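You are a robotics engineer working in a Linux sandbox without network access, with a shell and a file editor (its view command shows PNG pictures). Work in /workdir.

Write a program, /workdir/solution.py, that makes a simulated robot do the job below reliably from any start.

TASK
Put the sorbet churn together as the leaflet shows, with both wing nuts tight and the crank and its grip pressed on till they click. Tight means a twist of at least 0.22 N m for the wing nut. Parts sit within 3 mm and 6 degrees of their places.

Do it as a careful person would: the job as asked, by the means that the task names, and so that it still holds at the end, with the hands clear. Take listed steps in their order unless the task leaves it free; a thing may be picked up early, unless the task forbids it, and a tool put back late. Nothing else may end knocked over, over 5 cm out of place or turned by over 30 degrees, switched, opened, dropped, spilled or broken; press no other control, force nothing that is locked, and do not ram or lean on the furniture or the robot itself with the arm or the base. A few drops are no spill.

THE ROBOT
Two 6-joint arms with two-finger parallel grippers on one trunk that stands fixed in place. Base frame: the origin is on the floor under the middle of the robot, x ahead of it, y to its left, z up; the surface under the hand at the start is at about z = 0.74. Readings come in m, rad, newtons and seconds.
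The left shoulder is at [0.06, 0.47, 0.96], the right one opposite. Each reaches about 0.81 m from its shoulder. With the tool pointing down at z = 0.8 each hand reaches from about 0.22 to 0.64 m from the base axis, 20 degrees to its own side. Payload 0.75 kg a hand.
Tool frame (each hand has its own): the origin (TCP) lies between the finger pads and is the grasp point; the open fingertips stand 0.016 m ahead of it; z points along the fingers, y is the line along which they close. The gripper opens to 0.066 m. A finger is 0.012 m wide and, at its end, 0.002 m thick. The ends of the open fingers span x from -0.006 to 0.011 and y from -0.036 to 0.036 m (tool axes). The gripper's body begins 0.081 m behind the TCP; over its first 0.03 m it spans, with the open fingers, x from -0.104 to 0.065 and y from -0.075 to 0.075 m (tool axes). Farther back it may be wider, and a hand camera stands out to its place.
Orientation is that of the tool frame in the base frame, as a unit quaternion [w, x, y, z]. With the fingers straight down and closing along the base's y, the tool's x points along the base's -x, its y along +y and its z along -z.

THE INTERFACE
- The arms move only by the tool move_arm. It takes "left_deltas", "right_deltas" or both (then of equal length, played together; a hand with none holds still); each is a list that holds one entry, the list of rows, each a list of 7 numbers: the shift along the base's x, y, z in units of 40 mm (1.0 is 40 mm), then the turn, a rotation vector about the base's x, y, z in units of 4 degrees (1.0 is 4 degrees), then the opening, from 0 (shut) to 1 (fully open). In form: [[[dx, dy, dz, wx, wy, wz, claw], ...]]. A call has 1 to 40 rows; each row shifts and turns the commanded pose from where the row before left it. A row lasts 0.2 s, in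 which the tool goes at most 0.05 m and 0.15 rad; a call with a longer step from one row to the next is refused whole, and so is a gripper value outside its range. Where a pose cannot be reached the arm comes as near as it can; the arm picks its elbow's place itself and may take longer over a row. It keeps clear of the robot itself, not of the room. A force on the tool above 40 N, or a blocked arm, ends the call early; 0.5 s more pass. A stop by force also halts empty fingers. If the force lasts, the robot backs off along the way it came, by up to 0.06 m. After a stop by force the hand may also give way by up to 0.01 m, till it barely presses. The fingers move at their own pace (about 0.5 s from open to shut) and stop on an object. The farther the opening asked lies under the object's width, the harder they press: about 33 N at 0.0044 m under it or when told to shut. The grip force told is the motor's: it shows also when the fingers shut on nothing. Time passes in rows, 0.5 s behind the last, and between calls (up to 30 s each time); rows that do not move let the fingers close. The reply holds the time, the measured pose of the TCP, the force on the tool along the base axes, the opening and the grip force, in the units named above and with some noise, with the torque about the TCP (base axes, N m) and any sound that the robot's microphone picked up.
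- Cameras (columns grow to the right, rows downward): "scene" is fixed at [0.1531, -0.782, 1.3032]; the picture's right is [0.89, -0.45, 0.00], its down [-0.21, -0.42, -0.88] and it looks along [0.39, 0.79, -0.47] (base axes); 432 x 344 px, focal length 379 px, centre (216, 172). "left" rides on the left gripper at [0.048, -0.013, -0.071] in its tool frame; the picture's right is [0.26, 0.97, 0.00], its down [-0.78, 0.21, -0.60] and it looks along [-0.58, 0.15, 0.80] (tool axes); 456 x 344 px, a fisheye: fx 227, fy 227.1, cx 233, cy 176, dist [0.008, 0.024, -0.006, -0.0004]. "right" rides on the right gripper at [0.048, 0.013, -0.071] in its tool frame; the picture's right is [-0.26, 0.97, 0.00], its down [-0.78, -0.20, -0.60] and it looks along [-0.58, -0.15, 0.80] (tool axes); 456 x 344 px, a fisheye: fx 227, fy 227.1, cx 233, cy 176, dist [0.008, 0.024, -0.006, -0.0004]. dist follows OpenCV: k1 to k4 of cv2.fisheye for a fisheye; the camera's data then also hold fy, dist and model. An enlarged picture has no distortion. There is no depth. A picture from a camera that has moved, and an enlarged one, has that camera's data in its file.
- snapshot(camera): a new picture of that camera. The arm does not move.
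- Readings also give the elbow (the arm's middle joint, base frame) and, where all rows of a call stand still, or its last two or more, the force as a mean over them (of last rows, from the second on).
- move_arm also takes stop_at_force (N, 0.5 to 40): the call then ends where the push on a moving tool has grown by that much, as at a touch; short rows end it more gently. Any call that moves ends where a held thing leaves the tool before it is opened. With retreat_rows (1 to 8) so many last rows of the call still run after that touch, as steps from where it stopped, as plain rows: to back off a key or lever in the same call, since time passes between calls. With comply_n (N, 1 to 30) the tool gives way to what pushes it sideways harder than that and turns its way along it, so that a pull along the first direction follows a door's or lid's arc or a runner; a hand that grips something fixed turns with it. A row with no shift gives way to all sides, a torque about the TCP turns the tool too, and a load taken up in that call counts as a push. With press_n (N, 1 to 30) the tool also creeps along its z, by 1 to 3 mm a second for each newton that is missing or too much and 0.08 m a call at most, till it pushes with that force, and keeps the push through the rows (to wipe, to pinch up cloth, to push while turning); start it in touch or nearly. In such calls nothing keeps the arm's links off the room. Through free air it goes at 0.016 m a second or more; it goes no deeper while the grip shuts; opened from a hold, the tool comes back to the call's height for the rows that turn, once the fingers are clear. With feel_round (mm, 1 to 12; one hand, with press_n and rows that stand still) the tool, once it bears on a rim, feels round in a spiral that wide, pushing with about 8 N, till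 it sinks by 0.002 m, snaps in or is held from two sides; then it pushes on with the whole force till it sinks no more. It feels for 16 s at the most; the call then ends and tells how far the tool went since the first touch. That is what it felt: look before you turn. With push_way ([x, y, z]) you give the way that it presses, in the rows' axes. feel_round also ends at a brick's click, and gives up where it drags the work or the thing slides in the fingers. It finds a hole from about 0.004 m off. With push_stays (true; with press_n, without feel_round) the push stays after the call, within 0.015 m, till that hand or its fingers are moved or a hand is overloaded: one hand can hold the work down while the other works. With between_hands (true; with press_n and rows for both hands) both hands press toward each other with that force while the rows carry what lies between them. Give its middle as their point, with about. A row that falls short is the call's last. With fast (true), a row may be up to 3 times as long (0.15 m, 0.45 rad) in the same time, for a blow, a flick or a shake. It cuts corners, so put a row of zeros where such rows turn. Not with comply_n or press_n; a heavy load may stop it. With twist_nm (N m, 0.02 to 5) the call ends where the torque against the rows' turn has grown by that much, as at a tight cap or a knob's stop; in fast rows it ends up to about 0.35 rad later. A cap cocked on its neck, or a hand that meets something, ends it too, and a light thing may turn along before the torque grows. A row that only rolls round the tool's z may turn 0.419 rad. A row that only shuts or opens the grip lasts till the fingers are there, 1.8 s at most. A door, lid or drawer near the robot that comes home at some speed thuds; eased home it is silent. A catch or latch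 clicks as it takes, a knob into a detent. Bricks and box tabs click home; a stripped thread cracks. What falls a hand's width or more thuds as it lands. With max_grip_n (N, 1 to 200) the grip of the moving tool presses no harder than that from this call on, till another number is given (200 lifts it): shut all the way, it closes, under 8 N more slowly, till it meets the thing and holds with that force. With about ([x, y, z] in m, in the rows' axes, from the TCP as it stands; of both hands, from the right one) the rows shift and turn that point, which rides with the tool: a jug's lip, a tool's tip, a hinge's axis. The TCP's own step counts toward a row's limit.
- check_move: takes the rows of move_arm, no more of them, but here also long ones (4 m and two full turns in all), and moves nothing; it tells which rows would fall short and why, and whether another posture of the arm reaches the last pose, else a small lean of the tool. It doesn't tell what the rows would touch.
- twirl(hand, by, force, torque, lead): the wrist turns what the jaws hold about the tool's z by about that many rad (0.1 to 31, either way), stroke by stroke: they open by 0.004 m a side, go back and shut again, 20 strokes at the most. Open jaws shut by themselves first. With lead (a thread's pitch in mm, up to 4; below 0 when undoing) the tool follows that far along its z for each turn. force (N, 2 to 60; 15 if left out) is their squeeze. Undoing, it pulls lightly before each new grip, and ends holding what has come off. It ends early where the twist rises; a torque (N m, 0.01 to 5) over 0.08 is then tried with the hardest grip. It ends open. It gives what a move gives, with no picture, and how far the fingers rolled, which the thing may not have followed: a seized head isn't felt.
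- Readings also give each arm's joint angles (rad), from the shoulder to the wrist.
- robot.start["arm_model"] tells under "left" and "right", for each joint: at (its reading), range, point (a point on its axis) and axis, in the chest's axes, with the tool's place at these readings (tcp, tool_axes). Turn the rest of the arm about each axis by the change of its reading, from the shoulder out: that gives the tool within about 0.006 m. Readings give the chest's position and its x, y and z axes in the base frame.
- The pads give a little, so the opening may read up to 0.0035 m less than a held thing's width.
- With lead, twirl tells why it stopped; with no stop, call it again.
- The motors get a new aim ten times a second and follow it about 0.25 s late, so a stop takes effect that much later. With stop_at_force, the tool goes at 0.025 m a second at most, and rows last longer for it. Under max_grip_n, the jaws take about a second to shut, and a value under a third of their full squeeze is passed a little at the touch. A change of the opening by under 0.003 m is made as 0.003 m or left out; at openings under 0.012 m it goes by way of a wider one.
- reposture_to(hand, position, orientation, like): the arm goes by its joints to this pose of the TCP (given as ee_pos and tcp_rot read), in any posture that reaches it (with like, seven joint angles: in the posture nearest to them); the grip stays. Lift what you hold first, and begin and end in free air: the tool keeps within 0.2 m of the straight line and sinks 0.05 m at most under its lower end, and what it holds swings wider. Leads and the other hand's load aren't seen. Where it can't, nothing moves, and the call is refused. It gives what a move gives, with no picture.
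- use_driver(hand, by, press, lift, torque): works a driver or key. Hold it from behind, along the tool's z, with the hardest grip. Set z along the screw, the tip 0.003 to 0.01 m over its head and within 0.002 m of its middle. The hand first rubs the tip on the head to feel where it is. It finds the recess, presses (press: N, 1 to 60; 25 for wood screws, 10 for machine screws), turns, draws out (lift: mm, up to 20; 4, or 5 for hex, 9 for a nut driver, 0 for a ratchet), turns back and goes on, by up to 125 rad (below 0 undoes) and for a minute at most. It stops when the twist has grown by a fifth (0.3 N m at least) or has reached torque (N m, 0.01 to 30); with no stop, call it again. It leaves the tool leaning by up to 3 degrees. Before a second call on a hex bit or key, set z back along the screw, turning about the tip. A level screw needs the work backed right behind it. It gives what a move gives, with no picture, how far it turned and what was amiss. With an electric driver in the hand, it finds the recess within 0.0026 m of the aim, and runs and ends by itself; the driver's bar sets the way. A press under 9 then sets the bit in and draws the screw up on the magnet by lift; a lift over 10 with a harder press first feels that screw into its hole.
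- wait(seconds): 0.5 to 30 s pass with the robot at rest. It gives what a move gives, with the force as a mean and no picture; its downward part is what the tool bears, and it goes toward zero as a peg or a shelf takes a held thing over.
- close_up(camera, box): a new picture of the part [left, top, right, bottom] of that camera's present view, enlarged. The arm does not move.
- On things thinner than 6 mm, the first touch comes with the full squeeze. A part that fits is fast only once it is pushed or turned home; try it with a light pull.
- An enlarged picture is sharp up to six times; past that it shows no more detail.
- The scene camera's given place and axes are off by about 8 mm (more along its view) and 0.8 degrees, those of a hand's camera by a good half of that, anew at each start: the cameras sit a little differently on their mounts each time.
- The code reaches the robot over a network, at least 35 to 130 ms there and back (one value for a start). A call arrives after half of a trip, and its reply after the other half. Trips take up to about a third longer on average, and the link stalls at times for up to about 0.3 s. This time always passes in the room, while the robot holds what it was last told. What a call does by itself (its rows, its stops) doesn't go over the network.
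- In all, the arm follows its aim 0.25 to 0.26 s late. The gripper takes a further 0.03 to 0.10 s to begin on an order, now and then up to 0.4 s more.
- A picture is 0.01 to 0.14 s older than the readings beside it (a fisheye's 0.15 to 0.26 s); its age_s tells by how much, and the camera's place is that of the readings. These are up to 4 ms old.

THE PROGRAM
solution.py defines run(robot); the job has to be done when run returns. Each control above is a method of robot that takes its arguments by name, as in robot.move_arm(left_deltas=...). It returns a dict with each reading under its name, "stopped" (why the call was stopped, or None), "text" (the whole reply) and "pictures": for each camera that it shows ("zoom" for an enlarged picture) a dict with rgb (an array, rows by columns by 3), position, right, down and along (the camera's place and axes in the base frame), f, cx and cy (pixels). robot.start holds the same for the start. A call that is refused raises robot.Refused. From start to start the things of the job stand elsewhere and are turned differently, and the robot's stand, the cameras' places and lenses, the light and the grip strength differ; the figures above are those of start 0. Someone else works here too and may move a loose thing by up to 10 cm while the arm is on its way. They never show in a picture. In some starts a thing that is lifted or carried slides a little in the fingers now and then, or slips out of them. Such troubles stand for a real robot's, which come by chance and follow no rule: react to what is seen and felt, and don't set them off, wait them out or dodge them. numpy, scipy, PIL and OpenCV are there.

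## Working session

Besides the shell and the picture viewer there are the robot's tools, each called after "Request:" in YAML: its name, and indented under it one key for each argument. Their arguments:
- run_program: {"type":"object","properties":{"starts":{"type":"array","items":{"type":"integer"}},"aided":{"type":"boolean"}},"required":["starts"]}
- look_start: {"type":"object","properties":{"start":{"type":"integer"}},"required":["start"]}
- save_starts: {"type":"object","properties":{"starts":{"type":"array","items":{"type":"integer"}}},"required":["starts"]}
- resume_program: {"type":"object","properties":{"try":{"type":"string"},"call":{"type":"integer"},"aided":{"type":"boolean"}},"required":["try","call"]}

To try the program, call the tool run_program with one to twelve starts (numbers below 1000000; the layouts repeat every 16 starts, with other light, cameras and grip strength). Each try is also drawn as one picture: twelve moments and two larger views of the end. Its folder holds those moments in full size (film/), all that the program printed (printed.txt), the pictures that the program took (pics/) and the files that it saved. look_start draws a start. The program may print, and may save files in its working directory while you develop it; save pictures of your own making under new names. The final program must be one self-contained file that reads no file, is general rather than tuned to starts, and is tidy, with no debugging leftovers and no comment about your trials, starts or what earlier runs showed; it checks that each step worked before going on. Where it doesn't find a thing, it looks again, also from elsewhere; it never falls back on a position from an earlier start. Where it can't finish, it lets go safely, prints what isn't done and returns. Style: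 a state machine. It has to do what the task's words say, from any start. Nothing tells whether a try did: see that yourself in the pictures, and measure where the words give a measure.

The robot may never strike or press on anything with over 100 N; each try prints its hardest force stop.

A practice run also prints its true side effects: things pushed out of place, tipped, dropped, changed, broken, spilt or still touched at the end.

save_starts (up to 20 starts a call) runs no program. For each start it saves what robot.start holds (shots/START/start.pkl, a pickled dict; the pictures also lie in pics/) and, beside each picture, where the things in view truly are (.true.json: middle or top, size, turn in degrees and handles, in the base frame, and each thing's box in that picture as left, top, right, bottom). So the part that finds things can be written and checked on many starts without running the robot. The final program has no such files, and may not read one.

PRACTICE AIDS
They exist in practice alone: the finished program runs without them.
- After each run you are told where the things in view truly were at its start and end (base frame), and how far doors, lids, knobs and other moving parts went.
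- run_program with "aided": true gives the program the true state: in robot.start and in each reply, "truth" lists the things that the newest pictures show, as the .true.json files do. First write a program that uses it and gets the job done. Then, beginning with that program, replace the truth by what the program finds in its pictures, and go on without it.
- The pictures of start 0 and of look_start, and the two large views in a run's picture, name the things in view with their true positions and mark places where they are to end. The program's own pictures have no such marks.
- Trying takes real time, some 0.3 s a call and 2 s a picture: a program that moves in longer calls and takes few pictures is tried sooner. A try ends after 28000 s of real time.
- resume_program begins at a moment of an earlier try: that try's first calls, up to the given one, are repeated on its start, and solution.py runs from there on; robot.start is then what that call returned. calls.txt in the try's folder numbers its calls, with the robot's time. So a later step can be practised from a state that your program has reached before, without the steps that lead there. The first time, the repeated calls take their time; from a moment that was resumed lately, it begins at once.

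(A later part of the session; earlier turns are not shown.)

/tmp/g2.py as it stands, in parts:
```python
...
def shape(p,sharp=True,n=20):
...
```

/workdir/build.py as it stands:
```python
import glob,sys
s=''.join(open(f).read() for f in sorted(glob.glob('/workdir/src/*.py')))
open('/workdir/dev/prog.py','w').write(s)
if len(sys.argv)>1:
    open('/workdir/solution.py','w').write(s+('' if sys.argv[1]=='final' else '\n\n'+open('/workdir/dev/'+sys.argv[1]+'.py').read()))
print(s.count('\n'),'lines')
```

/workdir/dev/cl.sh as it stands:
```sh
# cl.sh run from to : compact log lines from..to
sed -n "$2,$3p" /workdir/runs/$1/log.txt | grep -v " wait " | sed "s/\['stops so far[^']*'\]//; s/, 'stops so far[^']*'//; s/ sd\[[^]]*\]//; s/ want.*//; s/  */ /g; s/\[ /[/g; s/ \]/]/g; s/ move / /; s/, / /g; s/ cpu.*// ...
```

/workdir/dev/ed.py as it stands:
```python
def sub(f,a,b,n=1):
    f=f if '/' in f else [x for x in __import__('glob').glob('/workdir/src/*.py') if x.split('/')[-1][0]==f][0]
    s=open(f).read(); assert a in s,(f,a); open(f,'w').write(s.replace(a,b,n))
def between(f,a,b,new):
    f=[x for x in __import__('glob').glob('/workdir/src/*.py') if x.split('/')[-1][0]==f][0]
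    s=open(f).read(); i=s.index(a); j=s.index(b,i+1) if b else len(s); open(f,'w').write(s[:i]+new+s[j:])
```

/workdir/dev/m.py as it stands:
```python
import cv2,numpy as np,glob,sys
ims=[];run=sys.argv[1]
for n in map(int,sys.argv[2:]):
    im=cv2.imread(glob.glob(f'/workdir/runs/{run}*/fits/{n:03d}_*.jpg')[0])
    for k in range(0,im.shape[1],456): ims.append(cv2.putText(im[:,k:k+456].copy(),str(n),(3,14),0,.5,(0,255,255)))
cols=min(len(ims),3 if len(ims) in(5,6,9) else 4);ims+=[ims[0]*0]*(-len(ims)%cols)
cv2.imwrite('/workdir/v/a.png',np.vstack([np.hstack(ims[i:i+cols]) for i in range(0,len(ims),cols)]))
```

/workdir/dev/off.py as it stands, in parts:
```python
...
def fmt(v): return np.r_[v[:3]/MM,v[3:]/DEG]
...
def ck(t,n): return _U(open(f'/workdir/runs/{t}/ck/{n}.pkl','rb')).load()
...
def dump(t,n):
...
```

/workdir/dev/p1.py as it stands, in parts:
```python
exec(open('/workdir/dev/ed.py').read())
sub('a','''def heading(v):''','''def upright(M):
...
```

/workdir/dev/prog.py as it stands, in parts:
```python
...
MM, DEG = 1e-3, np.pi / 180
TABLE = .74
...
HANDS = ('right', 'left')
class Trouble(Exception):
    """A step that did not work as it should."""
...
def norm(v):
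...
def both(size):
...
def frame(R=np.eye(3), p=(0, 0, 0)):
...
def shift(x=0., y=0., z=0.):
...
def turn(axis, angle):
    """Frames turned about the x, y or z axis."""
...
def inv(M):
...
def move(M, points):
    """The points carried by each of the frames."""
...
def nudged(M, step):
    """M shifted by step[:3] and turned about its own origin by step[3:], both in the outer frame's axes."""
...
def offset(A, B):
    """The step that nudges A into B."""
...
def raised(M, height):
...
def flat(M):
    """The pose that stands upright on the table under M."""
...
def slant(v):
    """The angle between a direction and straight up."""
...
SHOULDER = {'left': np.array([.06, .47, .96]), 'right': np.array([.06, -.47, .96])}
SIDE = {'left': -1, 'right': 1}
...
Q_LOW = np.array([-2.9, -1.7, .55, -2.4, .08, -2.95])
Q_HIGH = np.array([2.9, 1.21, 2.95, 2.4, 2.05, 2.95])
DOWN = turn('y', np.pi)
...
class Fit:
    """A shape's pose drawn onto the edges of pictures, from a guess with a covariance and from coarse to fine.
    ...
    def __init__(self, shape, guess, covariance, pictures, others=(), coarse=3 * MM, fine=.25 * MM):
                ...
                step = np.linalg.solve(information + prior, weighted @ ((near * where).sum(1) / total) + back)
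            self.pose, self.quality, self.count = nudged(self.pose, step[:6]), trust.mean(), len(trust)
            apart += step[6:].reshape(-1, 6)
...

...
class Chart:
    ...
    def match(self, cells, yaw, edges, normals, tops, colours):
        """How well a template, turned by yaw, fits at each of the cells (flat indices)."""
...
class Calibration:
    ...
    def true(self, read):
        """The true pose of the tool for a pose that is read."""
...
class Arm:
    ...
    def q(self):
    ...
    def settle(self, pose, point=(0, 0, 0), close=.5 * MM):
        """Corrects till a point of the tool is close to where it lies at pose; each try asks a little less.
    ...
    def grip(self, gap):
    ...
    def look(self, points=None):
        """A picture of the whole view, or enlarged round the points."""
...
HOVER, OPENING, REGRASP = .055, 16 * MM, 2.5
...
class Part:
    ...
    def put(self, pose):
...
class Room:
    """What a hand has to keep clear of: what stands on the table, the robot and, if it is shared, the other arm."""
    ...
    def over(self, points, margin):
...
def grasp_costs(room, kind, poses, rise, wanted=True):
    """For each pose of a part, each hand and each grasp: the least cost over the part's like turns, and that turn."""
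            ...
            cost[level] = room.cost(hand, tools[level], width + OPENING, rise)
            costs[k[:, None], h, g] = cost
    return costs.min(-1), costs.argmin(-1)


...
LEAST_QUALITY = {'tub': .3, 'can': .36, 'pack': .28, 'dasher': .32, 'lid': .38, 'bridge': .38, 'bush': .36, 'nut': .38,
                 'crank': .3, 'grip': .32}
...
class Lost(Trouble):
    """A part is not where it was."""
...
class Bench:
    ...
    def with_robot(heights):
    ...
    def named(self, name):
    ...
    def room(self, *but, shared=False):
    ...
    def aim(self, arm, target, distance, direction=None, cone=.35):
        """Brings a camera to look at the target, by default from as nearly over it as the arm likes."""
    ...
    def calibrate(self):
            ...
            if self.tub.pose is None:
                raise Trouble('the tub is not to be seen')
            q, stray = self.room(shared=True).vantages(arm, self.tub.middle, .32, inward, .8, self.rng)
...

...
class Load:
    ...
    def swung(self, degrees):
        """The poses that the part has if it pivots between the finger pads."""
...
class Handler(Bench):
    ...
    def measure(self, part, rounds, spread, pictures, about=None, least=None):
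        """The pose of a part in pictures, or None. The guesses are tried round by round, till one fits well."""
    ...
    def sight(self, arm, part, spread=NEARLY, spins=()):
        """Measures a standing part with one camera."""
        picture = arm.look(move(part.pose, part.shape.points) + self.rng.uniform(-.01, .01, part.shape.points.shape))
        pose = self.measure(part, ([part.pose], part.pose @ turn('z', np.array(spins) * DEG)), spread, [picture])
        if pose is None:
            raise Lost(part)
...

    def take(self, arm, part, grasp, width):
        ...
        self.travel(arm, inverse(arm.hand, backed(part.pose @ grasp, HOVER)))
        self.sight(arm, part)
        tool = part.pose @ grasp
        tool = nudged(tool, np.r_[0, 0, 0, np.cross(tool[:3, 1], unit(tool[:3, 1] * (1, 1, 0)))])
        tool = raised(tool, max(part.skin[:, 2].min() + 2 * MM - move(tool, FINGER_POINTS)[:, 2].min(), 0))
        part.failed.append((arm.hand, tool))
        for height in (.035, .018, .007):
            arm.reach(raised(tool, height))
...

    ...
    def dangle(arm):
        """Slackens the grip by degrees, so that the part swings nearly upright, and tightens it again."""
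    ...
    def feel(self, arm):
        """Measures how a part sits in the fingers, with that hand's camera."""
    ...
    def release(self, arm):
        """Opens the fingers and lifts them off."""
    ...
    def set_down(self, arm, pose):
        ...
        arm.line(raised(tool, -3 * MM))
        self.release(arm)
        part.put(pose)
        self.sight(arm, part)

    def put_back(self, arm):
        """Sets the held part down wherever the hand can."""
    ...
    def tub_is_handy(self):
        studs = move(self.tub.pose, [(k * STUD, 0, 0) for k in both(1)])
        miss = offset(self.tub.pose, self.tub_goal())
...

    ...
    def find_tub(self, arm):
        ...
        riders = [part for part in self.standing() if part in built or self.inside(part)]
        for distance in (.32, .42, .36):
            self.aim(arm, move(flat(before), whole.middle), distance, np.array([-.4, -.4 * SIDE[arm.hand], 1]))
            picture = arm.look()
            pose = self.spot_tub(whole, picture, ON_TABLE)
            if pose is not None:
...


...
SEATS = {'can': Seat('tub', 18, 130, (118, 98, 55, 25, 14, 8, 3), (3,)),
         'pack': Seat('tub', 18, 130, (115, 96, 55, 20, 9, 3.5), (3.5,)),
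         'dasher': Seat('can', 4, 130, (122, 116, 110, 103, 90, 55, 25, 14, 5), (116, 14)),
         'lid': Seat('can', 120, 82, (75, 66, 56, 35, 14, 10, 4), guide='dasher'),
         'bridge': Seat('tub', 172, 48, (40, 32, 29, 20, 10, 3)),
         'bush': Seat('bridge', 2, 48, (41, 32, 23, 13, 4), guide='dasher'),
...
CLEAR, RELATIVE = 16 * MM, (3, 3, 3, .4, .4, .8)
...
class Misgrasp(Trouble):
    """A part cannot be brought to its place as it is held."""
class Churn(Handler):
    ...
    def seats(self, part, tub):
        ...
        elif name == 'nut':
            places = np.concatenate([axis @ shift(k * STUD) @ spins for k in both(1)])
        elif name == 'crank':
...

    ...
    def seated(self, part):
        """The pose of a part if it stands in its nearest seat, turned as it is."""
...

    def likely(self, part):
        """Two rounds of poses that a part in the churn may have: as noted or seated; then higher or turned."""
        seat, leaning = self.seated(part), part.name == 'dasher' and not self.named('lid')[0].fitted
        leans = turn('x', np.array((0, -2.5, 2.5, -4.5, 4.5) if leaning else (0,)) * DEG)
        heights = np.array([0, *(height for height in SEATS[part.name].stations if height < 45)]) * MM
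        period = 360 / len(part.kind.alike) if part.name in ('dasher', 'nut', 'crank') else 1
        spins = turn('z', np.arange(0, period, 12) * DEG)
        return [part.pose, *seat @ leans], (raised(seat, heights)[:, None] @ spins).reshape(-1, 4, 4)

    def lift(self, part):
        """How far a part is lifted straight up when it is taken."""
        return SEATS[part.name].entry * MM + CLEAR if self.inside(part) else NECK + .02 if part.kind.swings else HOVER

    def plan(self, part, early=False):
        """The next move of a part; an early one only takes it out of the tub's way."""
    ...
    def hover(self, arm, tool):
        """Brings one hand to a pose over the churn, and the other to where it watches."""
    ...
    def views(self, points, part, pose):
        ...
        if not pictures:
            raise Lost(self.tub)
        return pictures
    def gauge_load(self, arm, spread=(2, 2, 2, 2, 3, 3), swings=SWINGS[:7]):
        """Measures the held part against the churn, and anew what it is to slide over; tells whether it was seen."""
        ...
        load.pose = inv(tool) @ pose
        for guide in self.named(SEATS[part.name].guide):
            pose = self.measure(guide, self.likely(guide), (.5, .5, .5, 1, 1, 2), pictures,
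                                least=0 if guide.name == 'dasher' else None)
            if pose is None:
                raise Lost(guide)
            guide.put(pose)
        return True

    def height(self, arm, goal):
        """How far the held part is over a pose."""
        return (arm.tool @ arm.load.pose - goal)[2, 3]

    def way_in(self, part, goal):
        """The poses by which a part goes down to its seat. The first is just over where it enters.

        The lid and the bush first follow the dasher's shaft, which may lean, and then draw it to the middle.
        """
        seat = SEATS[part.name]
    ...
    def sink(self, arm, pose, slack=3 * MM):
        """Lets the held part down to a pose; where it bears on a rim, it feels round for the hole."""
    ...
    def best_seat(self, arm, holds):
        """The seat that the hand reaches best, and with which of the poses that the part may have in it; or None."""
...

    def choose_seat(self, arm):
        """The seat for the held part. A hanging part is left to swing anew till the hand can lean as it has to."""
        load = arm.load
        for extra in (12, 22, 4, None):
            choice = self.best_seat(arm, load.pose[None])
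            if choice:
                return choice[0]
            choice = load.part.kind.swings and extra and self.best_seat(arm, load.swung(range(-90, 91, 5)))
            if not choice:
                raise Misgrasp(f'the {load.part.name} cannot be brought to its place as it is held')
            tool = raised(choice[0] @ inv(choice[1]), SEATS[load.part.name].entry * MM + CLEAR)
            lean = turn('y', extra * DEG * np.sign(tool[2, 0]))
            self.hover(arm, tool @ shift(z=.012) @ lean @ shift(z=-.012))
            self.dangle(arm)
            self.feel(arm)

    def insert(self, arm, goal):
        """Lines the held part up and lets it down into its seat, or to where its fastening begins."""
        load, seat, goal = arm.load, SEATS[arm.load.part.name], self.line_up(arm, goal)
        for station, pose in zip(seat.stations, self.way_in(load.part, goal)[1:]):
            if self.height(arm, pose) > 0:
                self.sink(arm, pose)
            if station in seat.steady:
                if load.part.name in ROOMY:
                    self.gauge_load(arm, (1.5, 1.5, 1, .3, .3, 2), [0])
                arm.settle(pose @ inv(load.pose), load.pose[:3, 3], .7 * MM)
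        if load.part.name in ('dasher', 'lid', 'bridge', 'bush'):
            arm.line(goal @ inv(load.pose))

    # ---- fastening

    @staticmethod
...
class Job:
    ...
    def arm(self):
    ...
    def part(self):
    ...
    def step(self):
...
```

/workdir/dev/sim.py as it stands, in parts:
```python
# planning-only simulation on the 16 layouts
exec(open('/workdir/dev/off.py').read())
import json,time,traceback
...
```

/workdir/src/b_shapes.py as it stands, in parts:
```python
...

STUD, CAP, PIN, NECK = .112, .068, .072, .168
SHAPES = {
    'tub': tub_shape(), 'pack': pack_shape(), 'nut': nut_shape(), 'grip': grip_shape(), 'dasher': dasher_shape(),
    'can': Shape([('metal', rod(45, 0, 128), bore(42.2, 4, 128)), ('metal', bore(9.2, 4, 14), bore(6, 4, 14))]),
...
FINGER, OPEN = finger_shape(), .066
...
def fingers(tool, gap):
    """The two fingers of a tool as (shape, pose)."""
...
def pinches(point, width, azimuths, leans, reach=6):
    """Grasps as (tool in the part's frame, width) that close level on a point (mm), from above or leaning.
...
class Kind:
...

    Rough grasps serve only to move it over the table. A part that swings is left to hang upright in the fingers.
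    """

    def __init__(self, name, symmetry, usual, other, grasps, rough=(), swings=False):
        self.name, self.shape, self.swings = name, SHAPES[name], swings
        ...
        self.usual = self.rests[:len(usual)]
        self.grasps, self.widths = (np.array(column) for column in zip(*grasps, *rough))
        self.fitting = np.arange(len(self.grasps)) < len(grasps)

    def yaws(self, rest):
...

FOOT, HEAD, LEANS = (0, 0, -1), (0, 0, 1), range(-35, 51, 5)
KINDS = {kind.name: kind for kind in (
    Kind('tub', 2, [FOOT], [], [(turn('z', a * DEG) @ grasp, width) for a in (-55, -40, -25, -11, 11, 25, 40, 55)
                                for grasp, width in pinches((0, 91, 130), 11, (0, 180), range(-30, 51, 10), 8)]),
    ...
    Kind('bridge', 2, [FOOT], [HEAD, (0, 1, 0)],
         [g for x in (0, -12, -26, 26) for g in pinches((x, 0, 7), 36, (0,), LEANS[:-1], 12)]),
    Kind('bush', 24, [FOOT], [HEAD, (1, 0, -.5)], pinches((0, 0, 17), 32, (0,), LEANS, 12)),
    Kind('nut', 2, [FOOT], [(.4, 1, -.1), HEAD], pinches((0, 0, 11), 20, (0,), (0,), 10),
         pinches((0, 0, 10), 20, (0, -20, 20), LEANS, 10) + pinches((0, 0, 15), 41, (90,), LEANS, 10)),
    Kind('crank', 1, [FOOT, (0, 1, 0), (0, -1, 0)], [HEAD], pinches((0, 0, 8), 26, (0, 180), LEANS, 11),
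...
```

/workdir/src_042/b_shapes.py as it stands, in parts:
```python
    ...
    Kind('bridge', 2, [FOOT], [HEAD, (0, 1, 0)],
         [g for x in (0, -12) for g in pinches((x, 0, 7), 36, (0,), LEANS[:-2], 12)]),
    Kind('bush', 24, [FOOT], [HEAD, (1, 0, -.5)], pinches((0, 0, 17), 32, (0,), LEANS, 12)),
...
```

```bash
cd /workdir; grep " fit\(689\|690\) " runs/044_start32/log.txt | cut -c1-150; grep " #1174 dasher" runs/044_start32/log.txt | sort -k4,4r | head -5 | cut -c1-150; python3 dev/m.py 044_start32 690 693; cp v/a.png v/b.png; python3 dev/m.py 044_start34 277 289 303 304; python3 -c "
import cv2,numpy as np
cv2.imwrite('v/a.png',np.vstack([cv2.imread('v/b.png'),cv2.imread('v/a.png')]))"
```

```text
  fit689 #1169 dasher q0.00 n0 d[ 0.  0.  0.  0. -0.  0.] sd[0.5 0.5 0.5 1.  1.  2. ] at[ 424.1 -107.   761.9] y12.2
  fit690 #1169 dasher q0.42 n19 d[ 0.  -0.1  0.   0.9  0.6 -0. ] sd[0.5 0.5 0.5 0.2 0.2 1.9] at[ 423.7 -106.3  761.1] y12.2
  fit726 #1174 dasher q0.57 n17 d[ 0.  -0.1  0.   1.1  0.2 -0.1] sd[0.5 0.5 0.5 0.2 0.2 1.8] at[ 423.6 -106.4  775.1] y12.1
  fit734 #1174 dasher q0.54 n15 d[ 0.  -0.1  0.   1.1  0.1 -0.8] sd[0.5 0.5 0.5 0.2 0.2 1.8] at[ 423.6 -106.4  775.1] y107.4
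  fit733 #1174 dasher q0.48 n21 d[ 0.  -0.1  0.   1.1  0.2  0.8] sd[0.5 0.5 0.5 0.2 0.2 1.8] at[ 423.6 -106.4  775.1] y97.0
  fit735 #1174 dasher q0.43 n12 d[ 0.  -0.1  0.   1.2 -0.  -0.6] sd[0.5 0.5 0.5 0.2 0.2 1.9] at[ 423.6 -106.4  775.1] y119.6
  fit732 #1174 dasher q0.42 n12 d[ 0.  -0.1  0.1  1.2  0.4  0.2] sd[0.5 0.5 0.5 0.2 0.2 1.9] at[ 423.7 -106.4  775.1] y84.5
```

View /workdir/v/a.png

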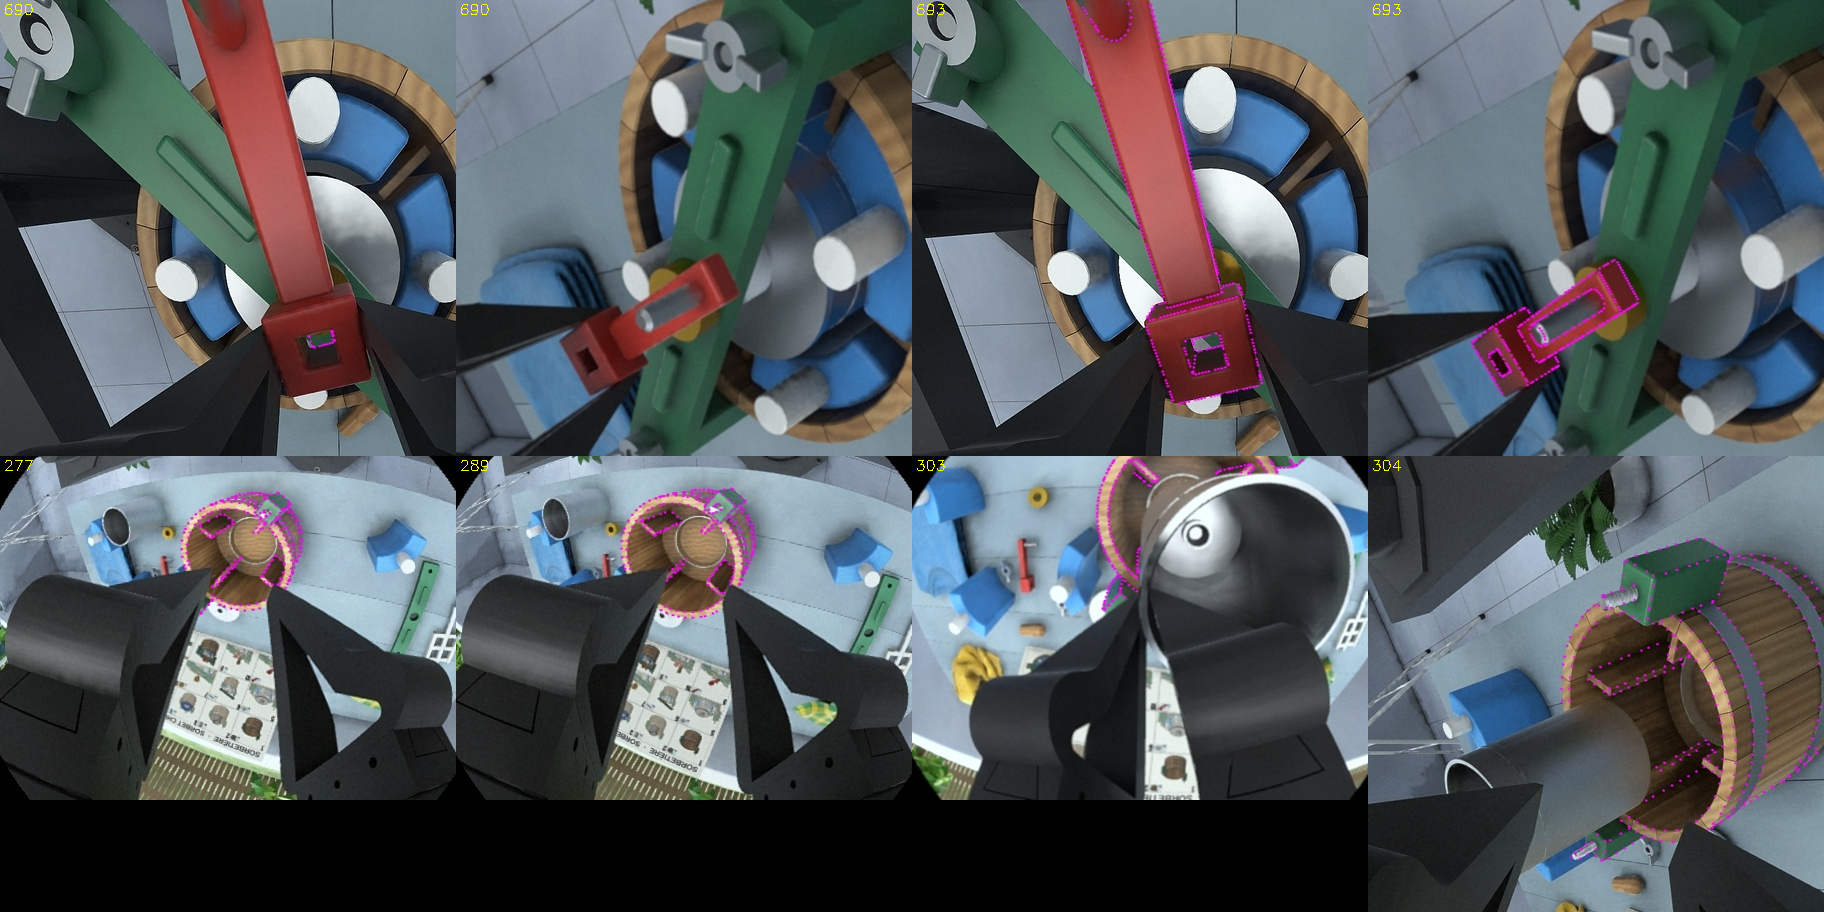

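```bash
cd /workdir; python3 - <<'E'
import re,glob
for r in sorted(glob.glob('/workdir/runs/04[24]_*/log.txt')):
    cur=None;out={};
    for l in open(r):
        m=re.match(r'== pick (\w+)',l)
        if m: cur=m[1]
        m=re.match(r'\s+fit(\d+) #(\d+) dasher q([\d.]+) n(\d+) d\[([^]]*)\].* y(\S+)',l)
        if m and cur in('lid','bush','crank'):
            k=(cur,int(m[2]));d=[float(x) for x in m[5].split()]
            v=(float(m[3]),int(m[4]),round((d[3]**2+d[4]**2)**.5,1),float(m[6]))
            out.setdefault(k,[]).append(v)
    s=''
    for (c,n),v in out.items():
        b=max(v);s+=f' {c[0]}:{b[0]:.2f}/{b[1]}/{b[2]}/{b[3]%90:.0f}'+('*' if len(v)>6 else '')
    print(r[14:25],s)
E
```

```text
042_start17  l:0.47/168/2.6/16 l:0.47/183/0.0/15 b:0.51/153/0.5/16 b:0.51/149/0.2/16 c:0.49/112/0.1/16 c:0.47/94/0.1/18
042_start19  l:0.48/154/2.7/17 l:0.48/88/2.6/15 l:0.45/148/1.4/15 b:0.50/170/0.3/17 b:0.49/173/0.3/18 c:0.47/89/0.8/19 c:0.45/84/0.8/19
042_start20  l:0.44/125/3.0/6 l:0.45/111/0.9/6 b:0.50/175/0.2/6 b:0.52/161/0.1/7 b:0.49/156/0.0/8 c:0.51/92/0.7/8 c:0.48/90/0.1/9
042_start21  l:0.45/242/0.4/30 l:0.43/242/0.5/31
042_start24 
042_start25  l:0.43/166/3.6/40 l:0.42/181/3.1/38 l:0.45/147/1.9/40 b:0.55/182/0.2/42 b:0.55/167/0.1/41 c:0.54/83/0.2/40 c:0.55/82/0.1/41
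042_start26  l:0.38/287/2.2/18 l:0.38/281/1.8/19 b:0.45/185/0.1/20 b:0.47/165/0.6/20 b:0.46/169/0.4/20 c:0.52/98/0.2/22 c:0.43/79/0.2/22 c:0.44/79/0.9/22
042_start27  l:0.56/250/0.2/34 l:0.47/271/0.4/34 b:0.51/200/0.1/35 b:0.51/196/0.1/37 b:0.50/183/0.1/38 c:0.55/55/0.8/37 c:0.50/41/0.8/37
042_start28  l:0.45/152/0.0/17 l:0.44/142/2.9/16 b:0.45/168/0.1/17 b:0.48/136/0.1/17
042_start29  l:0.55/167/0.3/27 l:0.44/131/0.2/27 b:0.51/179/0.3/27 b:0.49/182/0.1/27 c:0.50/93/0.2/28 c:0.44/84/0.4/30
042_start30  l:0.53/175/2.6/32 l:0.48/181/1.6/33 l:0.42/193/4.2/35 b:0.51/96/0.3/35 b:0.49/89/0.3/36 c:0.57/41/0.4/36 c:0.48/53/0.4/37 c:0.46/25/0.1/37
042_start31  l:0.46/171/0.1/53 l:0.38/189/2.4/53 b:0.56/191/0.0/51 b:0.55/166/0.0/50 c:0.52/41/0.2/49 c:0.46/54/0.3/49
044_start32  l:0.36/362/0.3/11 l:0.33/287/0.4/12 b:0.49/188/0.1/12 b:0.48/194/0.4/12 c:0.42/19/1.1/12 c:0.57/17/1.1/12* c:0.44/92/0.5/13 c:0.43/102/0.0/13 c:0.45/67/0.4/13
044_start33  l:0.47/186/2.4/61 l:0.46/165/2.4/61 b:0.54/188/0.6/60 b:0.56/184/0.2/59 c:0.54/38/0.0/58 c:0.54/39/0.1/58
044_start34  l:0.41/244/3.9/24 l:0.36/289/3.8/24 l:0.37/267/0.1/24 b:0.55/209/0.4/23 b:0.58/169/0.1/22 c:0.44/15/0.5/20 c:0.46/20/0.7/21
044_start36  l:0.44/203/3.9/34 l:0.37/181/2.5/34 b:0.50/129/0.1/34 b:0.50/131/0.1/37 c:0.55/98/0.1/36 c:0.49/75/0.2/36
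044_start37  l:0.46/245/0.1/44 l:0.36/282/2.2/46 l:0.31/464/0.2/46 b:0.51/148/0.1/46 b:0.45/111/0.1/47 b:0.51/121/0.0/47
044_start38  l:0.40/174/0.5/18 l:0.44/176/1.4/17 b:0.51/93/0.2/19 b:0.51/78/0.2/19 c:0.50/102/0.2/20 c:0.42/76/0.5/21
044_start39  l:0.48/148/0.0/38 l:0.45/167/0.1/38 l:0.42/185/1.9/38 b:0.55/125/0.1/38 b:0.52/95/0.1/37 b:0.53/104/0.2/39 c:0.52/59/0.5/40 c:0.51/44/0.0/40 c:0.58/25/0.7/40
044_start40  l:0.38/261/0.5/34 l:0.39/187/0.2/32 b:0.52/118/0.3/33 b:0.52/153/0.3/33 c:0.49/50/0.1/33 c:0.50/78/0.2/33
044_start44  l:0.40/157/2.2/32 l:0.32/206/2.1/34 b:0.50/159/0.1/33 b:0.46/157/0.0/34 b:0.46/166/0.0/34 c:0.44/49/0.6/34 c:0.45/47/1.0/35 c:0.50/25/0.1/35
044_start45  l:0.48/289/2.4/45 l:0.39/291/2.2/44 b:0.54/164/0.5/45 b:0.55/176/0.0/45 c:0.55/91/0.3/44 c:0.52/85/0.1/44
044_start46  l:0.45/122/0.5/36 l:0.41/123/0.1/36
044_start47  l:0.43/152/2.9/4 l:0.48/142/3.0/4 b:0.55/129/0.1/4 b:0.48/96/0.1/4 b:0.51/102/0.0/3 c:0.52/60/0.5/0 c:0.50/35/0.5/90
```

```bash
cd /workdir; W=230 sh dev/cl.sh 044_start32 2600 2700; tail -8 runs/044_start32/printed.txt;  W=200 sh dev/cl.sh 044_start47 1966 1985
```

```text
 fit919 #1324 grip q0.37 n160 d[3.2 2.7 0.7 3.7 -5.5 -0.9] at[370. -151.3 988.5] y25.1 q0.33 q0.35
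 fit922 #1324 crank q0.53 n544 d[-0. 0.1 0.1 0.1 -0.1 0.] at[424.3 -104.9 944.6] y-139.0 q0.52
#1325 t1696 r n1 d[-0.1 -1.7 -3.3] p[366.9 -156.7 1015.7] F[4.6 7.5 -0.4] q0.63 gap23.2  miss[-0.9 1. -0.5 0.1 -0.3 0.1]
#1326 t1697 r n1 d[-1.6 1.7 -0.4] p[365.9 -156.3 1014.3] F[7.9 8.7 0.5] q0.63 gap23.2  miss[0.1 0.6 0.9 0.1 -0.4 0.]
#1327 t1698 r n1 d[0.1 0.6 0.9] p[365.6 -155.7 1014.8] F[6.8 8.2 0.9] q0.63 gap23.2  miss[0.4 -0. 0.5 -0.2 0.1 -0.2]
#1328 t1698 r n1 d[1. 0.8 -11.3] p[366. -155.6 1012.6] F[0.6 -1.1 2.3] q0.66 gap23.2  miss[-0. -0.1 -0.4 -0.3 0.4 0.1]
#1329 t1699 r n1 d[0.4 -0.8 -8.4] p[366.3 -155.4 1005.9] F[-1.3 1.0 6.4] q0.67 gap23.2  miss[-0.3 -0.4 -1.7 0.1 -0. 0.2]
#1330 t1700 r n1 d[-0.5 -0.5 -8.7] p[367.2 -154.4 1004.5] F[-1.0 0.8 13.6] q0.69 gap22.9  miss[-1.3 -1.4 -7.3 -0.6 0.8 0.1]
#1331 t1703 r {'press_n': 10 'push_way': [0 0 -1] 'feel_round': 4} n5 d[0. 0. 0.] p[366.5 -155.4 992.7] F[0.5 -0.5 0.0] q0.73 gap22.9 ['the right tool went since the first touch: [-0.0005 -0.001 -0.0117]' 'stopped in row 5 (right 
== click #1331
#1332 t1705 r {'press_n': 7 'push_way': [0 0 -1]} n5 d[0. 0. 0.] p[368.1 -154.7 988.8] F[-0.6 0.7 8.5] q0.78 gap22.9 
#1333 t1706 r {'press_n': 13 'push_way': [0 0 -1]} n5 d[0. 0. 0.] p[368.7 -153.5 983.3] F[-3.4 -2.2 14.8] q0.82 gap22.9 
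#1334 t1708 r {'press_n': 18 'push_way': [0 0 -1]} n5 d[0. 0. 0.] p[368.7 -152.7 982.8] F[-7.2 -4.8 20.1] q0.85 gap22.9 
#1335 t1710 r {'press_n': 22 'push_way': [0 0 -1]} n5 d[0. 0. 0.] p[368.7 -152.1 981.5] F[-13.0 -10.3 24.6] q0.89 gap22.6 
#1336 t1711 r {'press_n': 26 'push_way': [0 0 -1]} n5 d[0. 0. 0.] p[371.5 -152.5 962.4] F[-2.9 -0.9 17.7] q1.00 gap22.3 ['heard: snap']
#1337 t1712 r n2 d[0. 0. 8.3] p[371.1 -152.8 962.4] F[2.5 1.9 4.1] q0.95 gap22.3 
== let_go #1337
#1338 t1713 r n1 d[0. 0. 0.] p[367.8 -154.8 954.6] F[1.7 0.8 2.0] q0.93 gap38.1 
#1339 t1715 r n6 d[1.5 1.3 68.9] p[367.5 -154.5 1009.6] F[2.1 1.3 -7.0] q0.68 gap38.1  miss[0.5 -0.1 0.3 0.3 -0.1 0.1]
#1340 t1716 r n1 d[0. 0. 0.] p[368. -154.4 1010.4] F[3.5 2.2 -4.5] q0.70 gap66.0 
== check #1340
 fit924 #1342 whole q0.37 n348 d[1.6 -1.4 -0.2 0.1 -0.2 -0.1] at[425.8 -106.2 739.3] y-48.9 q0.37
 fit926 #1343 whole q0.35 n319 d[-2.2 4.4 0.3 0.3 0. 0.2] at[422. -100.5 739.8] y-48.6 q0.35
 fit928 #1343 grip q0.20 n236 d[-4.6 -0.1 6.4 -0.2 -1.1 -1.8] at[372.3 -147.7 939.9] y25.0 q0.49
 CHECK grip miss[-2.7 3.1 -1.1 0.5 -0.8 3.8] mid[366.9 -149.4 980.] tub[424.2 -104.8] y-48.8 truth[('grip' [0.369 -0.149 0.981] -163.0 1)][('tub' [0.426 -0.103 0.839] -48.0 0)]
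 TROUBLE check the grip is beside its place
== recover #1343
#1344 t1722 r n6 d[-0.5 -0.5 55.2] p[367.6 -152.5 1065.1] F[1.5 1.2 -5.7] q0.56 gap66.0  miss[0.6 -1.7 0.7 -0.1 -0.2 -0.3]
#1345 t1726 l n20 d[-201.5 523.9 52.6] p[193.7 685.7 1151.4] F[4.5 7.8 5.8] q0.02 gap65.7 
#1346 t1729 r n9 d[-9.4 -32. -13.4] p[357.7 -186. 1061.3] F[-7.1 -4.9 -4.8] q0.59 gap66.0 
 fit930 #1348 whole q0.42 n468 d[0.1 -0.7 -0.5 0. 0. -0.2] at[424.3 -105.5 739.5] y-49.0 q0.41 q0.18 q0.14 q0.42 q0.42 q0.41 q0.25 q0.23 q0.44 q0.44 q0.43
 fit942 #1349 whole q0.47 n889 d[-0.3 -0.5 -0.2 -0.1 0. 0.1] at[424. -106. 739.] y-48.9
#1350 t1742 l n20 d[201.8 -524.7 -51.9] p[390.9 161.6 1095.5] F[-11.5 5.8 -4.0] q-0.35 gap65.7 
#1351 t1744 r n5 d[-24. -37.2 72.5] p[337.2 -221.4 1129.] F[2.9 2.8 -2.7] q0.81 gap66.0 
 fit943 #1353 whole q0.37 n373 d[-2.6 1.5 1.4 0.1 0.4 0.] at[421.4 -104.5 740.4] y-48.9 q0.36
 fit945 #1355 whole q0.40 n330 d[1. 1.5 1.5 0.2 -0.2 -0.4] at[425. -104.5 740.5] y-49.3 q0.40
 fit947 #1355 grip q0.45 n254 d[-2.1 2.3 -0.9 -0.3 -0.4 7.] at[367.4 -151. 952.1] y36.7 q0.45
 CHECK grip miss[-2.1 2.3 -0.9 -0.2 -0.4 -4.3] mid[367.2 -150.9 979.6] tub[424. -106.] y-48.9 truth[('grip' [0.369 -0.149 0.981] -163.0 1)][('tub' [0.426 -0.103 0.839] -48.0 0)]
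== choose #1355
== choose #1355
== finish #1355
#1356 t1754 r n17 d[-134.6 -459. 8.3] p[202.8 -681.1 1140.4] F[2.4 -1.6 -4.2] q-0.08 gap66.0 
#1357 t1758 l n20 d[-201.9 524.6 50.3] p[194.7 685. 1149.1] F[5.2 6.9 3.4] q0.01 gap65.7 
check: the pack is beside its place
click: the crank has missed its seat
insert: the crank does not sit in the fingers as it should
insert: the crank does not sit in the fingers as it should
check: the grip is beside its place
The churn is put together.

 fit766 #1091 grip q0.19 n133 d[2.3 -0. 0. -0. -0. -4.4] at[597.9 -478.9 751.3] y-62.2 q0.18
== choose #1091
== pick grip right cost3.5 lean47/40 [624.4 -524.9]->[325.2 -150.7] #1091
#1092 t1464 r n34 d[22.3 73.8 -134.5] p[597.4 -449.6 801.1] F[2.5 1.3 4.3] q-0.97 gap38.0 
 fit768 #1094 grip q0.50 n159 d[-0.5 -2.2 0.7 0.1 -0.2 -0.2] at[623.8 -527. 753.5] y115.7
#1095 t1467 r n5 d[22.2 -34.7 -4.9] p[614.1 -483.2 792.] F[-13.1 -2.6 5.1] q-1.13 gap38.0  miss[3.4 -0.7 2.6 -0. -0.5 0.]
#1096 t1468 r n1 d[3.1 -0.5 -14.6] p[617.2 -482.4 776.9] F[-13.3 -1.6 5.1] q-1.11 gap38.0  miss[0.2 -1.3 0.6 -0. -0.6 0.]
#1097 t1469 r n1 d[-2.6 -1.5 -12.6] p[619.3 -483.2 768.4] F[3.7 2.0 3.3] q-1.06 gap38.0  miss[-2.3 0. -2.3 0.1 0.9 -0.]
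#1098 t1469 r n1 d[-0.2 0.5 -7.5] p[618.5 -483.8 765.5] F[-14.9 -3.6 12.7] q-1.04 gap37.2  miss[-1.6 0.7 -6.5 0.2 1. 0.]
 TROUBLE pick something is in the way of the right hand
== recover #1098
#1099 t1471 r n6 d[5.8 -0.1 74.] p[622.4 -483.2 817.7] F[15.9 4.2 -8.5] q-1.19 gap38.0  miss[-3. -1.8 4.1 -0.8 -0.8 -0.2]
== choose #1099
== pick grip right cost3.5 lean42/45 [623.8 -527.]->[325.2 -150.7] #1099
```

```bash
cd /workdir; cat > /tmp/e.py <<'E'
exec(open('/workdir/dev/ed.py').read())
sub('c',"self.pose, self.quality, self.count = nudged(self.pose, step[:6]), trust.mean(), len(trust)",
        "self.pose, self.quality, self.count = nudged(self.pose, step[:6]), trust.sum() / max(len(trust), 50), len(trust)")
sub('a',"Q_HIGH = np.array([2.9, 1.21,","Q_HIGH = np.array([2.9, 1.235,")
sub('b',"range(-35, 51, 5)\nKINDS","range(-35, 56, 5)\nKINDS")
sub('b',"LEANS[:-1], 12)","LEANS[:-2], 12)")
sub('g','''        """Measures a standing part with one camera."""
        picture = arm.look(move(part.pose, part.shape.points) + self.rng.uniform(-.01, .01, part.shape.points.shape))
        pose = self.measure(part, ([part.pose], part.pose @ turn('z', np.array(spins) * DEG)), spread, [picture])
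''','''        """Measures a standing part with one camera. A part that has been hard to take may show less clearly."""
        picture = arm.look(move(part.pose, part.shape.points) + self.rng.uniform(-.01, .01, part.shape.points.shape))
        pose = self.measure(part, ([part.pose], part.pose @ turn('z', np.array(spins) * DEG)), spread, [picture],
                            least=LEAST_QUALITY[part.name] - .035 * min(len(part.failed[1:]), 3))
''')
sub('g','''        self.sight(arm, part)
        tool = part.pose @ grasp
''','''        part.failed.append((arm.hand, part.pose @ grasp))
        self.sight(arm, part)
        tool = part.pose @ grasp
''')
sub('g','''        part.failed.append((arm.hand, tool))
''','')
sub('g','''        self.release(arm)
        self.find_tub(arm)

    def find_tub''','''        self.release(arm)
        tub.put(flat(tub.pose))
        self.find_tub(arm)

    def find_tub''')
sub('g','''        for distance in (.32, .42, .36):
            self.aim(arm, move(flat(before), whole.middle), distance, np.array([-.4, -.4 * SIDE[arm.hand], 1]))
            picture = arm.look()
''','''        for distance, x, y in ((.32, -.4, -.4), (.42, -.1, -.7), (.36, -.7, -.1)):
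            self.aim(arm, move(before, whole.middle), distance, np.array([x, y * SIDE[arm.hand], 1]))
            if arm.claw < 1 and not arm.load:
                arm.grip(OPEN)
            picture = arm.look()
''')
sub('g',"        raise Trouble('the tub is not to be seen')","        raise Lost(self.tub)")
sub('h',"(40, 32, 29, 20, 10, 3))","(40, 32, 27, 20, 10, 3))")
between('h','    def likely','    def lift','''    def likely(self, part):
        """Two rounds of poses that a part in the churn may have: as noted or seated; then higher or turned."""
        seat, leaning = self.seated(part), part.name == 'dasher' and not self.named('lid')[0].fitted
        leans = turn('x', np.array((0, -2.5, 2.5, -4.5, 4.5) if leaning else (0,)) * DEG)
        heights = np.array([0, *(height for height in SEATS[part.name].stations if height < 45 and not part.fitted)]) * MM
        period = 360 / len(part.kind.alike) if part.name in ('dasher', 'nut', 'crank') else 1
        spins = turn('z', np.arange(0, period, 12) * DEG)
        if part.name == 'bridge':
            spins = np.concatenate([shift(*stud) @ turn('z', np.arange(-9, 10, 3) * DEG) @ shift(*-stud) for stud in STUDS])
        return [part.pose, *seat @ leans], (raised(seat, heights)[:, None] @ spins).reshape(-1, 4, 4)

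''')
between('h','        for guide in self.named(SEATS[part.name].guide):','    def height','''        for guide in self.named(SEATS[part.name].guide):
            self.gauge_guide(guide, pictures)
        return True

    def gauge_guide(self, guide, pictures):
        """Measures what a part is to slide over. The dasher's shaft may be hidden; it stands in the middle of the bush."""
        bush, shaft = self.named('bush')[0], guide.name == 'dasher'
        tilt = .15 if shaft and bush.fitted else 1
        if shaft and bush.fitted:
            guide.put(frame(flat(guide.pose)[:3, :3], (*bush.pose[:2, 3], guide.pose[2, 3])))
        pose = self.measure(guide, self.likely(guide), (.5, .5, .5, tilt, tilt, 2), pictures, least=.22 if shaft else None)
        if pose is not None:
            guide.put(pose)
        elif not shaft:
            raise Lost(guide)

''')
between('h','    def choose_seat','    def insert','''    def choose_seat(self, arm):
        """The seat for the held part. A hanging part is left to swing anew till the hand can lean as it has to.

        It stops short of hanging upright by about as much as it did before: so the hand leans farther by that.
        """
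        load = arm.load
        for extra in (6, 9, 0, 12, None):
            choice = self.best_seat(arm, load.pose[None])
            if choice:
                return choice[0]
            choice = load.part.kind.swings and extra is not None and self.best_seat(arm, load.swung(range(-90, 91, 5)))
            if not choice:
                raise Misgrasp(f'the {load.part.name} cannot be brought to its place as it is held')
            tool = raised(choice[0] @ inv(choice[1]), SEATS[load.part.name].entry * MM + CLEAR)
            lean = np.clip(slant((arm.tool @ load.pose)[:3, 2]) + extra * DEG, 12 * DEG, 36 * DEG) * np.sign(tool[2, 0])
            self.hover(arm, tool @ shift(z=.012) @ turn('y', lean) @ shift(z=-.012))
            self.dangle(arm)
            self.feel(arm)

    def catch_studs(self, arm, goal):
        """Lets the bridge a little way onto both studs. Where it tips on top of one, it is lifted and lined up anew."""
        load = arm.load
        self.gauge_load(arm)
        for _ in range(4):
            arm.settle(raised(goal, 29 * MM) @ inv(load.pose), load.pose[:3, 3], .4 * MM)
            self.sink(arm, raised(goal, 21 * MM))
            if self.gauge_load(arm) and move(arm.tool @ load.pose, STUDS)[:, 2].max() < goal[2, 3] + 24.5 * MM:
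                return
        raise Trouble('the bridge does not go onto both studs')

''')
sub('h','''                arm.settle(pose @ inv(load.pose), load.pose[:3, 3], .7 * MM)
''','''                arm.settle(pose @ inv(load.pose), load.pose[:3, 3], .7 * MM)
            if (load.part.name, station) == ('bridge', 32):
                self.catch_studs(arm, goal)
''')
sub('b',"STUD, CAP, PIN, NECK = .112, .068, .072, .168\n","STUD, CAP, PIN, NECK = .112, .068, .072, .168\nSTUDS = np.outer(both(STUD), (1, 0, 0))\n")
sub('g',"studs = move(self.tub.pose, [(k * STUD, 0, 0) for k in both(1)])","studs = move(self.tub.pose, STUDS)")
sub('h',"np.concatenate([axis @ shift(k * STUD) @ spins for k in both(1)])","np.concatenate([axis @ shift(*stud) @ spins for stud in STUDS])")
E
python3 /tmp/e.py; python3 build.py; grep -n "\.count" src/*.py
cat > /tmp/t.py <<'E'
exec(open('/workdir/dev/off.py').read())
import glob,time
job=ck('044_start46',632);c=job.churn
name,guess,cov,pose,pics,others=dump('044_start46',546)
br=c.named('bridge')[0];c.arms['left'].load=None
job2=ck('044_start46',657);c=job2.churn;br=c.named('bridge')[0];br.put(guess)
t=time.time();p=c.measure(br,c.likely(br),(2,2,2,1.5,1.5,3),pics,least=.1);print(time.time()-t,fmt(offset(guess,p)),Fit(br.shape,p,cov,pics,others).quality)
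br.put(p);m=c.plan(br);print(m.cost,m.hand,m.is_goal,c.lift(br))
n=max(int(f.split('/')[-1][:-4]) for f in glob.glob('/workdir/runs/044_start37/ck/*.pkl'))
job=ck('044_start37',n);c=job.churn
nut=[p for p in c.named('nut') if not p.fitted][0];P=nut.pose
for dx in (0,5,10,15,20):
    out=[]
    for yaw in range(0,180,15):
        nut.put(shift(dx*MM)@P@turn('z',yaw*DEG));cs=grasp_costs(c.room(nut),nut.kind,nut.pose[None],HOVER)[0][0,HANDS.index('right')];g=cs.argmin()
        out.append(f'{cs[g]:.0f}/{slant(-(nut.kind.grasps[g])[:3,2])/DEG:.0f}')
    print(dx,*out)
nut.put(P);m=c.plan(nut);print(m.cost,m.pose[:3,3],slant(-(nut.pose@m.grasp)[:3,2])/DEG)
E
python3 /tmp/t.py
```

```text
2383 lines
src/c_vision.py:134:        self.pose, self.quality, self.count = guess, 0., 0
src/c_vision.py:153:            self.pose, self.quality, self.count = nudged(self.pose, step[:6]), trust.sum() / max(len(trust), 50), len(trust)
7.77213716506958 [11.4 11.9 -1.6 -0.6  5.   9.4] 0.5434808769050185
1.0568499633362078 right True 0.064
0 7/50 6/55 6/55 inf/0 inf/0 inf/0 6/50 6/55 inf/0 inf/0 6/55 inf/0
5 inf/0 7/55 7/55 inf/0 inf/0 inf/0 8/50 7/55 inf/0 inf/0 inf/0 inf/0
10 inf/0 inf/0 inf/0 inf/0 inf/0 inf/0 inf/0 inf/0 inf/0 inf/0 inf/0 inf/0
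15 inf/0 inf/0 inf/0 inf/0 inf/0 inf/0 inf/0 inf/0 inf/0 inf/0 inf/0 inf/0
20 inf/0 inf/0 inf/0 inf/0 inf/0 inf/0 inf/0 inf/0 inf/0 inf/0 inf/0 inf/0
12.65160649808174 [ 0.5 -0.5  0.7] 49.958915478077955
```

```bash
cd /workdir; cat > /tmp/e.py <<'E'
exec(open('/workdir/dev/ed.py').read())
sub('b','''    Rough grasps serve only to move it over the table. A part that swings is left to hang upright in the fingers.
    """

    def __init__(self, name, symmetry, usual, other, grasps, rough=(), swings=False):''','''    Rough grasps serve only to move it over the table, and poor ones only where no other will do. A part that swings
    is left to hang upright in the fingers.
    """

    def __init__(self, name, symmetry, usual, other, grasps, rough=(), poor=(), swings=False):''')
sub('b','''zip(*grasps, *rough))
        self.fitting = np.arange(len(self.grasps)) < len(grasps)
''','''zip(*grasps, *rough, *poor))
        self.fitting = np.arange(len(self.grasps)) < len(grasps)
        self.poor = np.arange(len(self.grasps)) >= len(grasps) + len(rough)
''')
sub('b','''pinches((0, 0, 15), 41, (90,), LEANS, 10)),''','''pinches((0, 0, 15), 41, (90,), LEANS, 10),
         pinches((0, 0, 10), 20, (-40, 40), LEANS[-4:], 10) + pinches((17.5, 0, 15), 5.4, (0, 180), LEANS[-4:], 13)),''')
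sub('e',"            costs[k[:, None], h, g] = cost\n","            costs[k[:, None], h, g] = cost + 2 * REGRASP * kind.poor[g, None]\n")
E
python3 /tmp/e.py; python3 build.py
cat > /tmp/t.py <<'E'
exec(open('/workdir/dev/off.py').read())
import json
TN={'churn tub':'tub','churn can':'can','cold pack':'pack','dasher':'dasher','can lid':'lid','churn bridge':'bridge','brass bush':'bush','wing nut':'nut','crank':'crank','crank grip':'grip'}
D=collections.defaultdict(list)
for s in range(16):
    T={}
    for c in('scene','left','right'):
        for t in json.load(open(f'/workdir/shots/{s}/pics/000_{c}.true.json'))['things']: T[t['name']+str(t['centre'])]=t
    for t in T.values():
        if t['name'] in TN: D[TN[t['name']]].append(min(norm((np.array(t['centre'])-sh)[:2]) for sh in SHOULDER.values()))
job=ck('044_start37',924);c=job.churn
room=Room(c.arms,c.with_robot(np.full(Room.CELLS,TABLE-.002)))
for name in ('nut','bush','grip','crank','lid','pack','can'):
    k=KINDS[name];print(name,np.round(sorted(D[name])[-5:],3).tolist(),end=' ')
    for rest in k.usual:
      for d in (.66,.69,.72,.735,.75):
        P=shift(.06+d,-.47,TABLE)@turn('z',np.arange(0,360,15)*DEG)@rest
        print(f'{d}:{np.isfinite(grasp_costs(room,k,P,HOVER)[0].min((1,2))).mean():.2f}',end=' ')
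      print('|',end=' ')
    print()
E
python3 /tmp/t.py
```

```text
2386 lines
nut [0.569, 0.622, 0.63, 0.639, 0.727] 0.66:1.00 0.69:1.00 0.72:1.00 0.735:0.33 0.75:0.25 | 
bush [0.523, 0.529, 0.535, 0.592, 0.631] 0.66:1.00 0.69:1.00 0.72:1.00 0.735:1.00 0.75:0.00 | 
grip [0.475, 0.497, 0.554, 0.571, 0.646] 0.66:0.79 0.69:0.62 0.72:0.38 0.735:0.17 0.75:0.00 | 
crank [0.499, 0.513, 0.521, 0.527, 0.564] 0.66:1.00 0.69:0.92 0.72:0.54 0.735:0.38 0.75:0.21 | 0.66:1.00 0.69:0.83 0.72:0.42 0.735:0.29 0.75:0.17 | 0.66:1.00 0.69:0.83 0.72:0.42 0.735:0.29 0.75:0.17 | 
lid [0.604, 0.615, 0.639, 0.671, 0.687] 0.66:1.00 0.69:1.00 0.72:1.00 0.735:1.00 0.75:0.00 | 
pack [0.572, 0.601, 0.618, 0.659, 0.689] 0.66:1.00 0.69:1.00 0.72:1.00 0.735:1.00 0.75:0.21 | 
can [0.452, 0.478, 0.501, 0.511, 0.518] 0.66:1.00 0.69:1.00 0.72:1.00 0.735:1.00 0.75:1.00 | 
```

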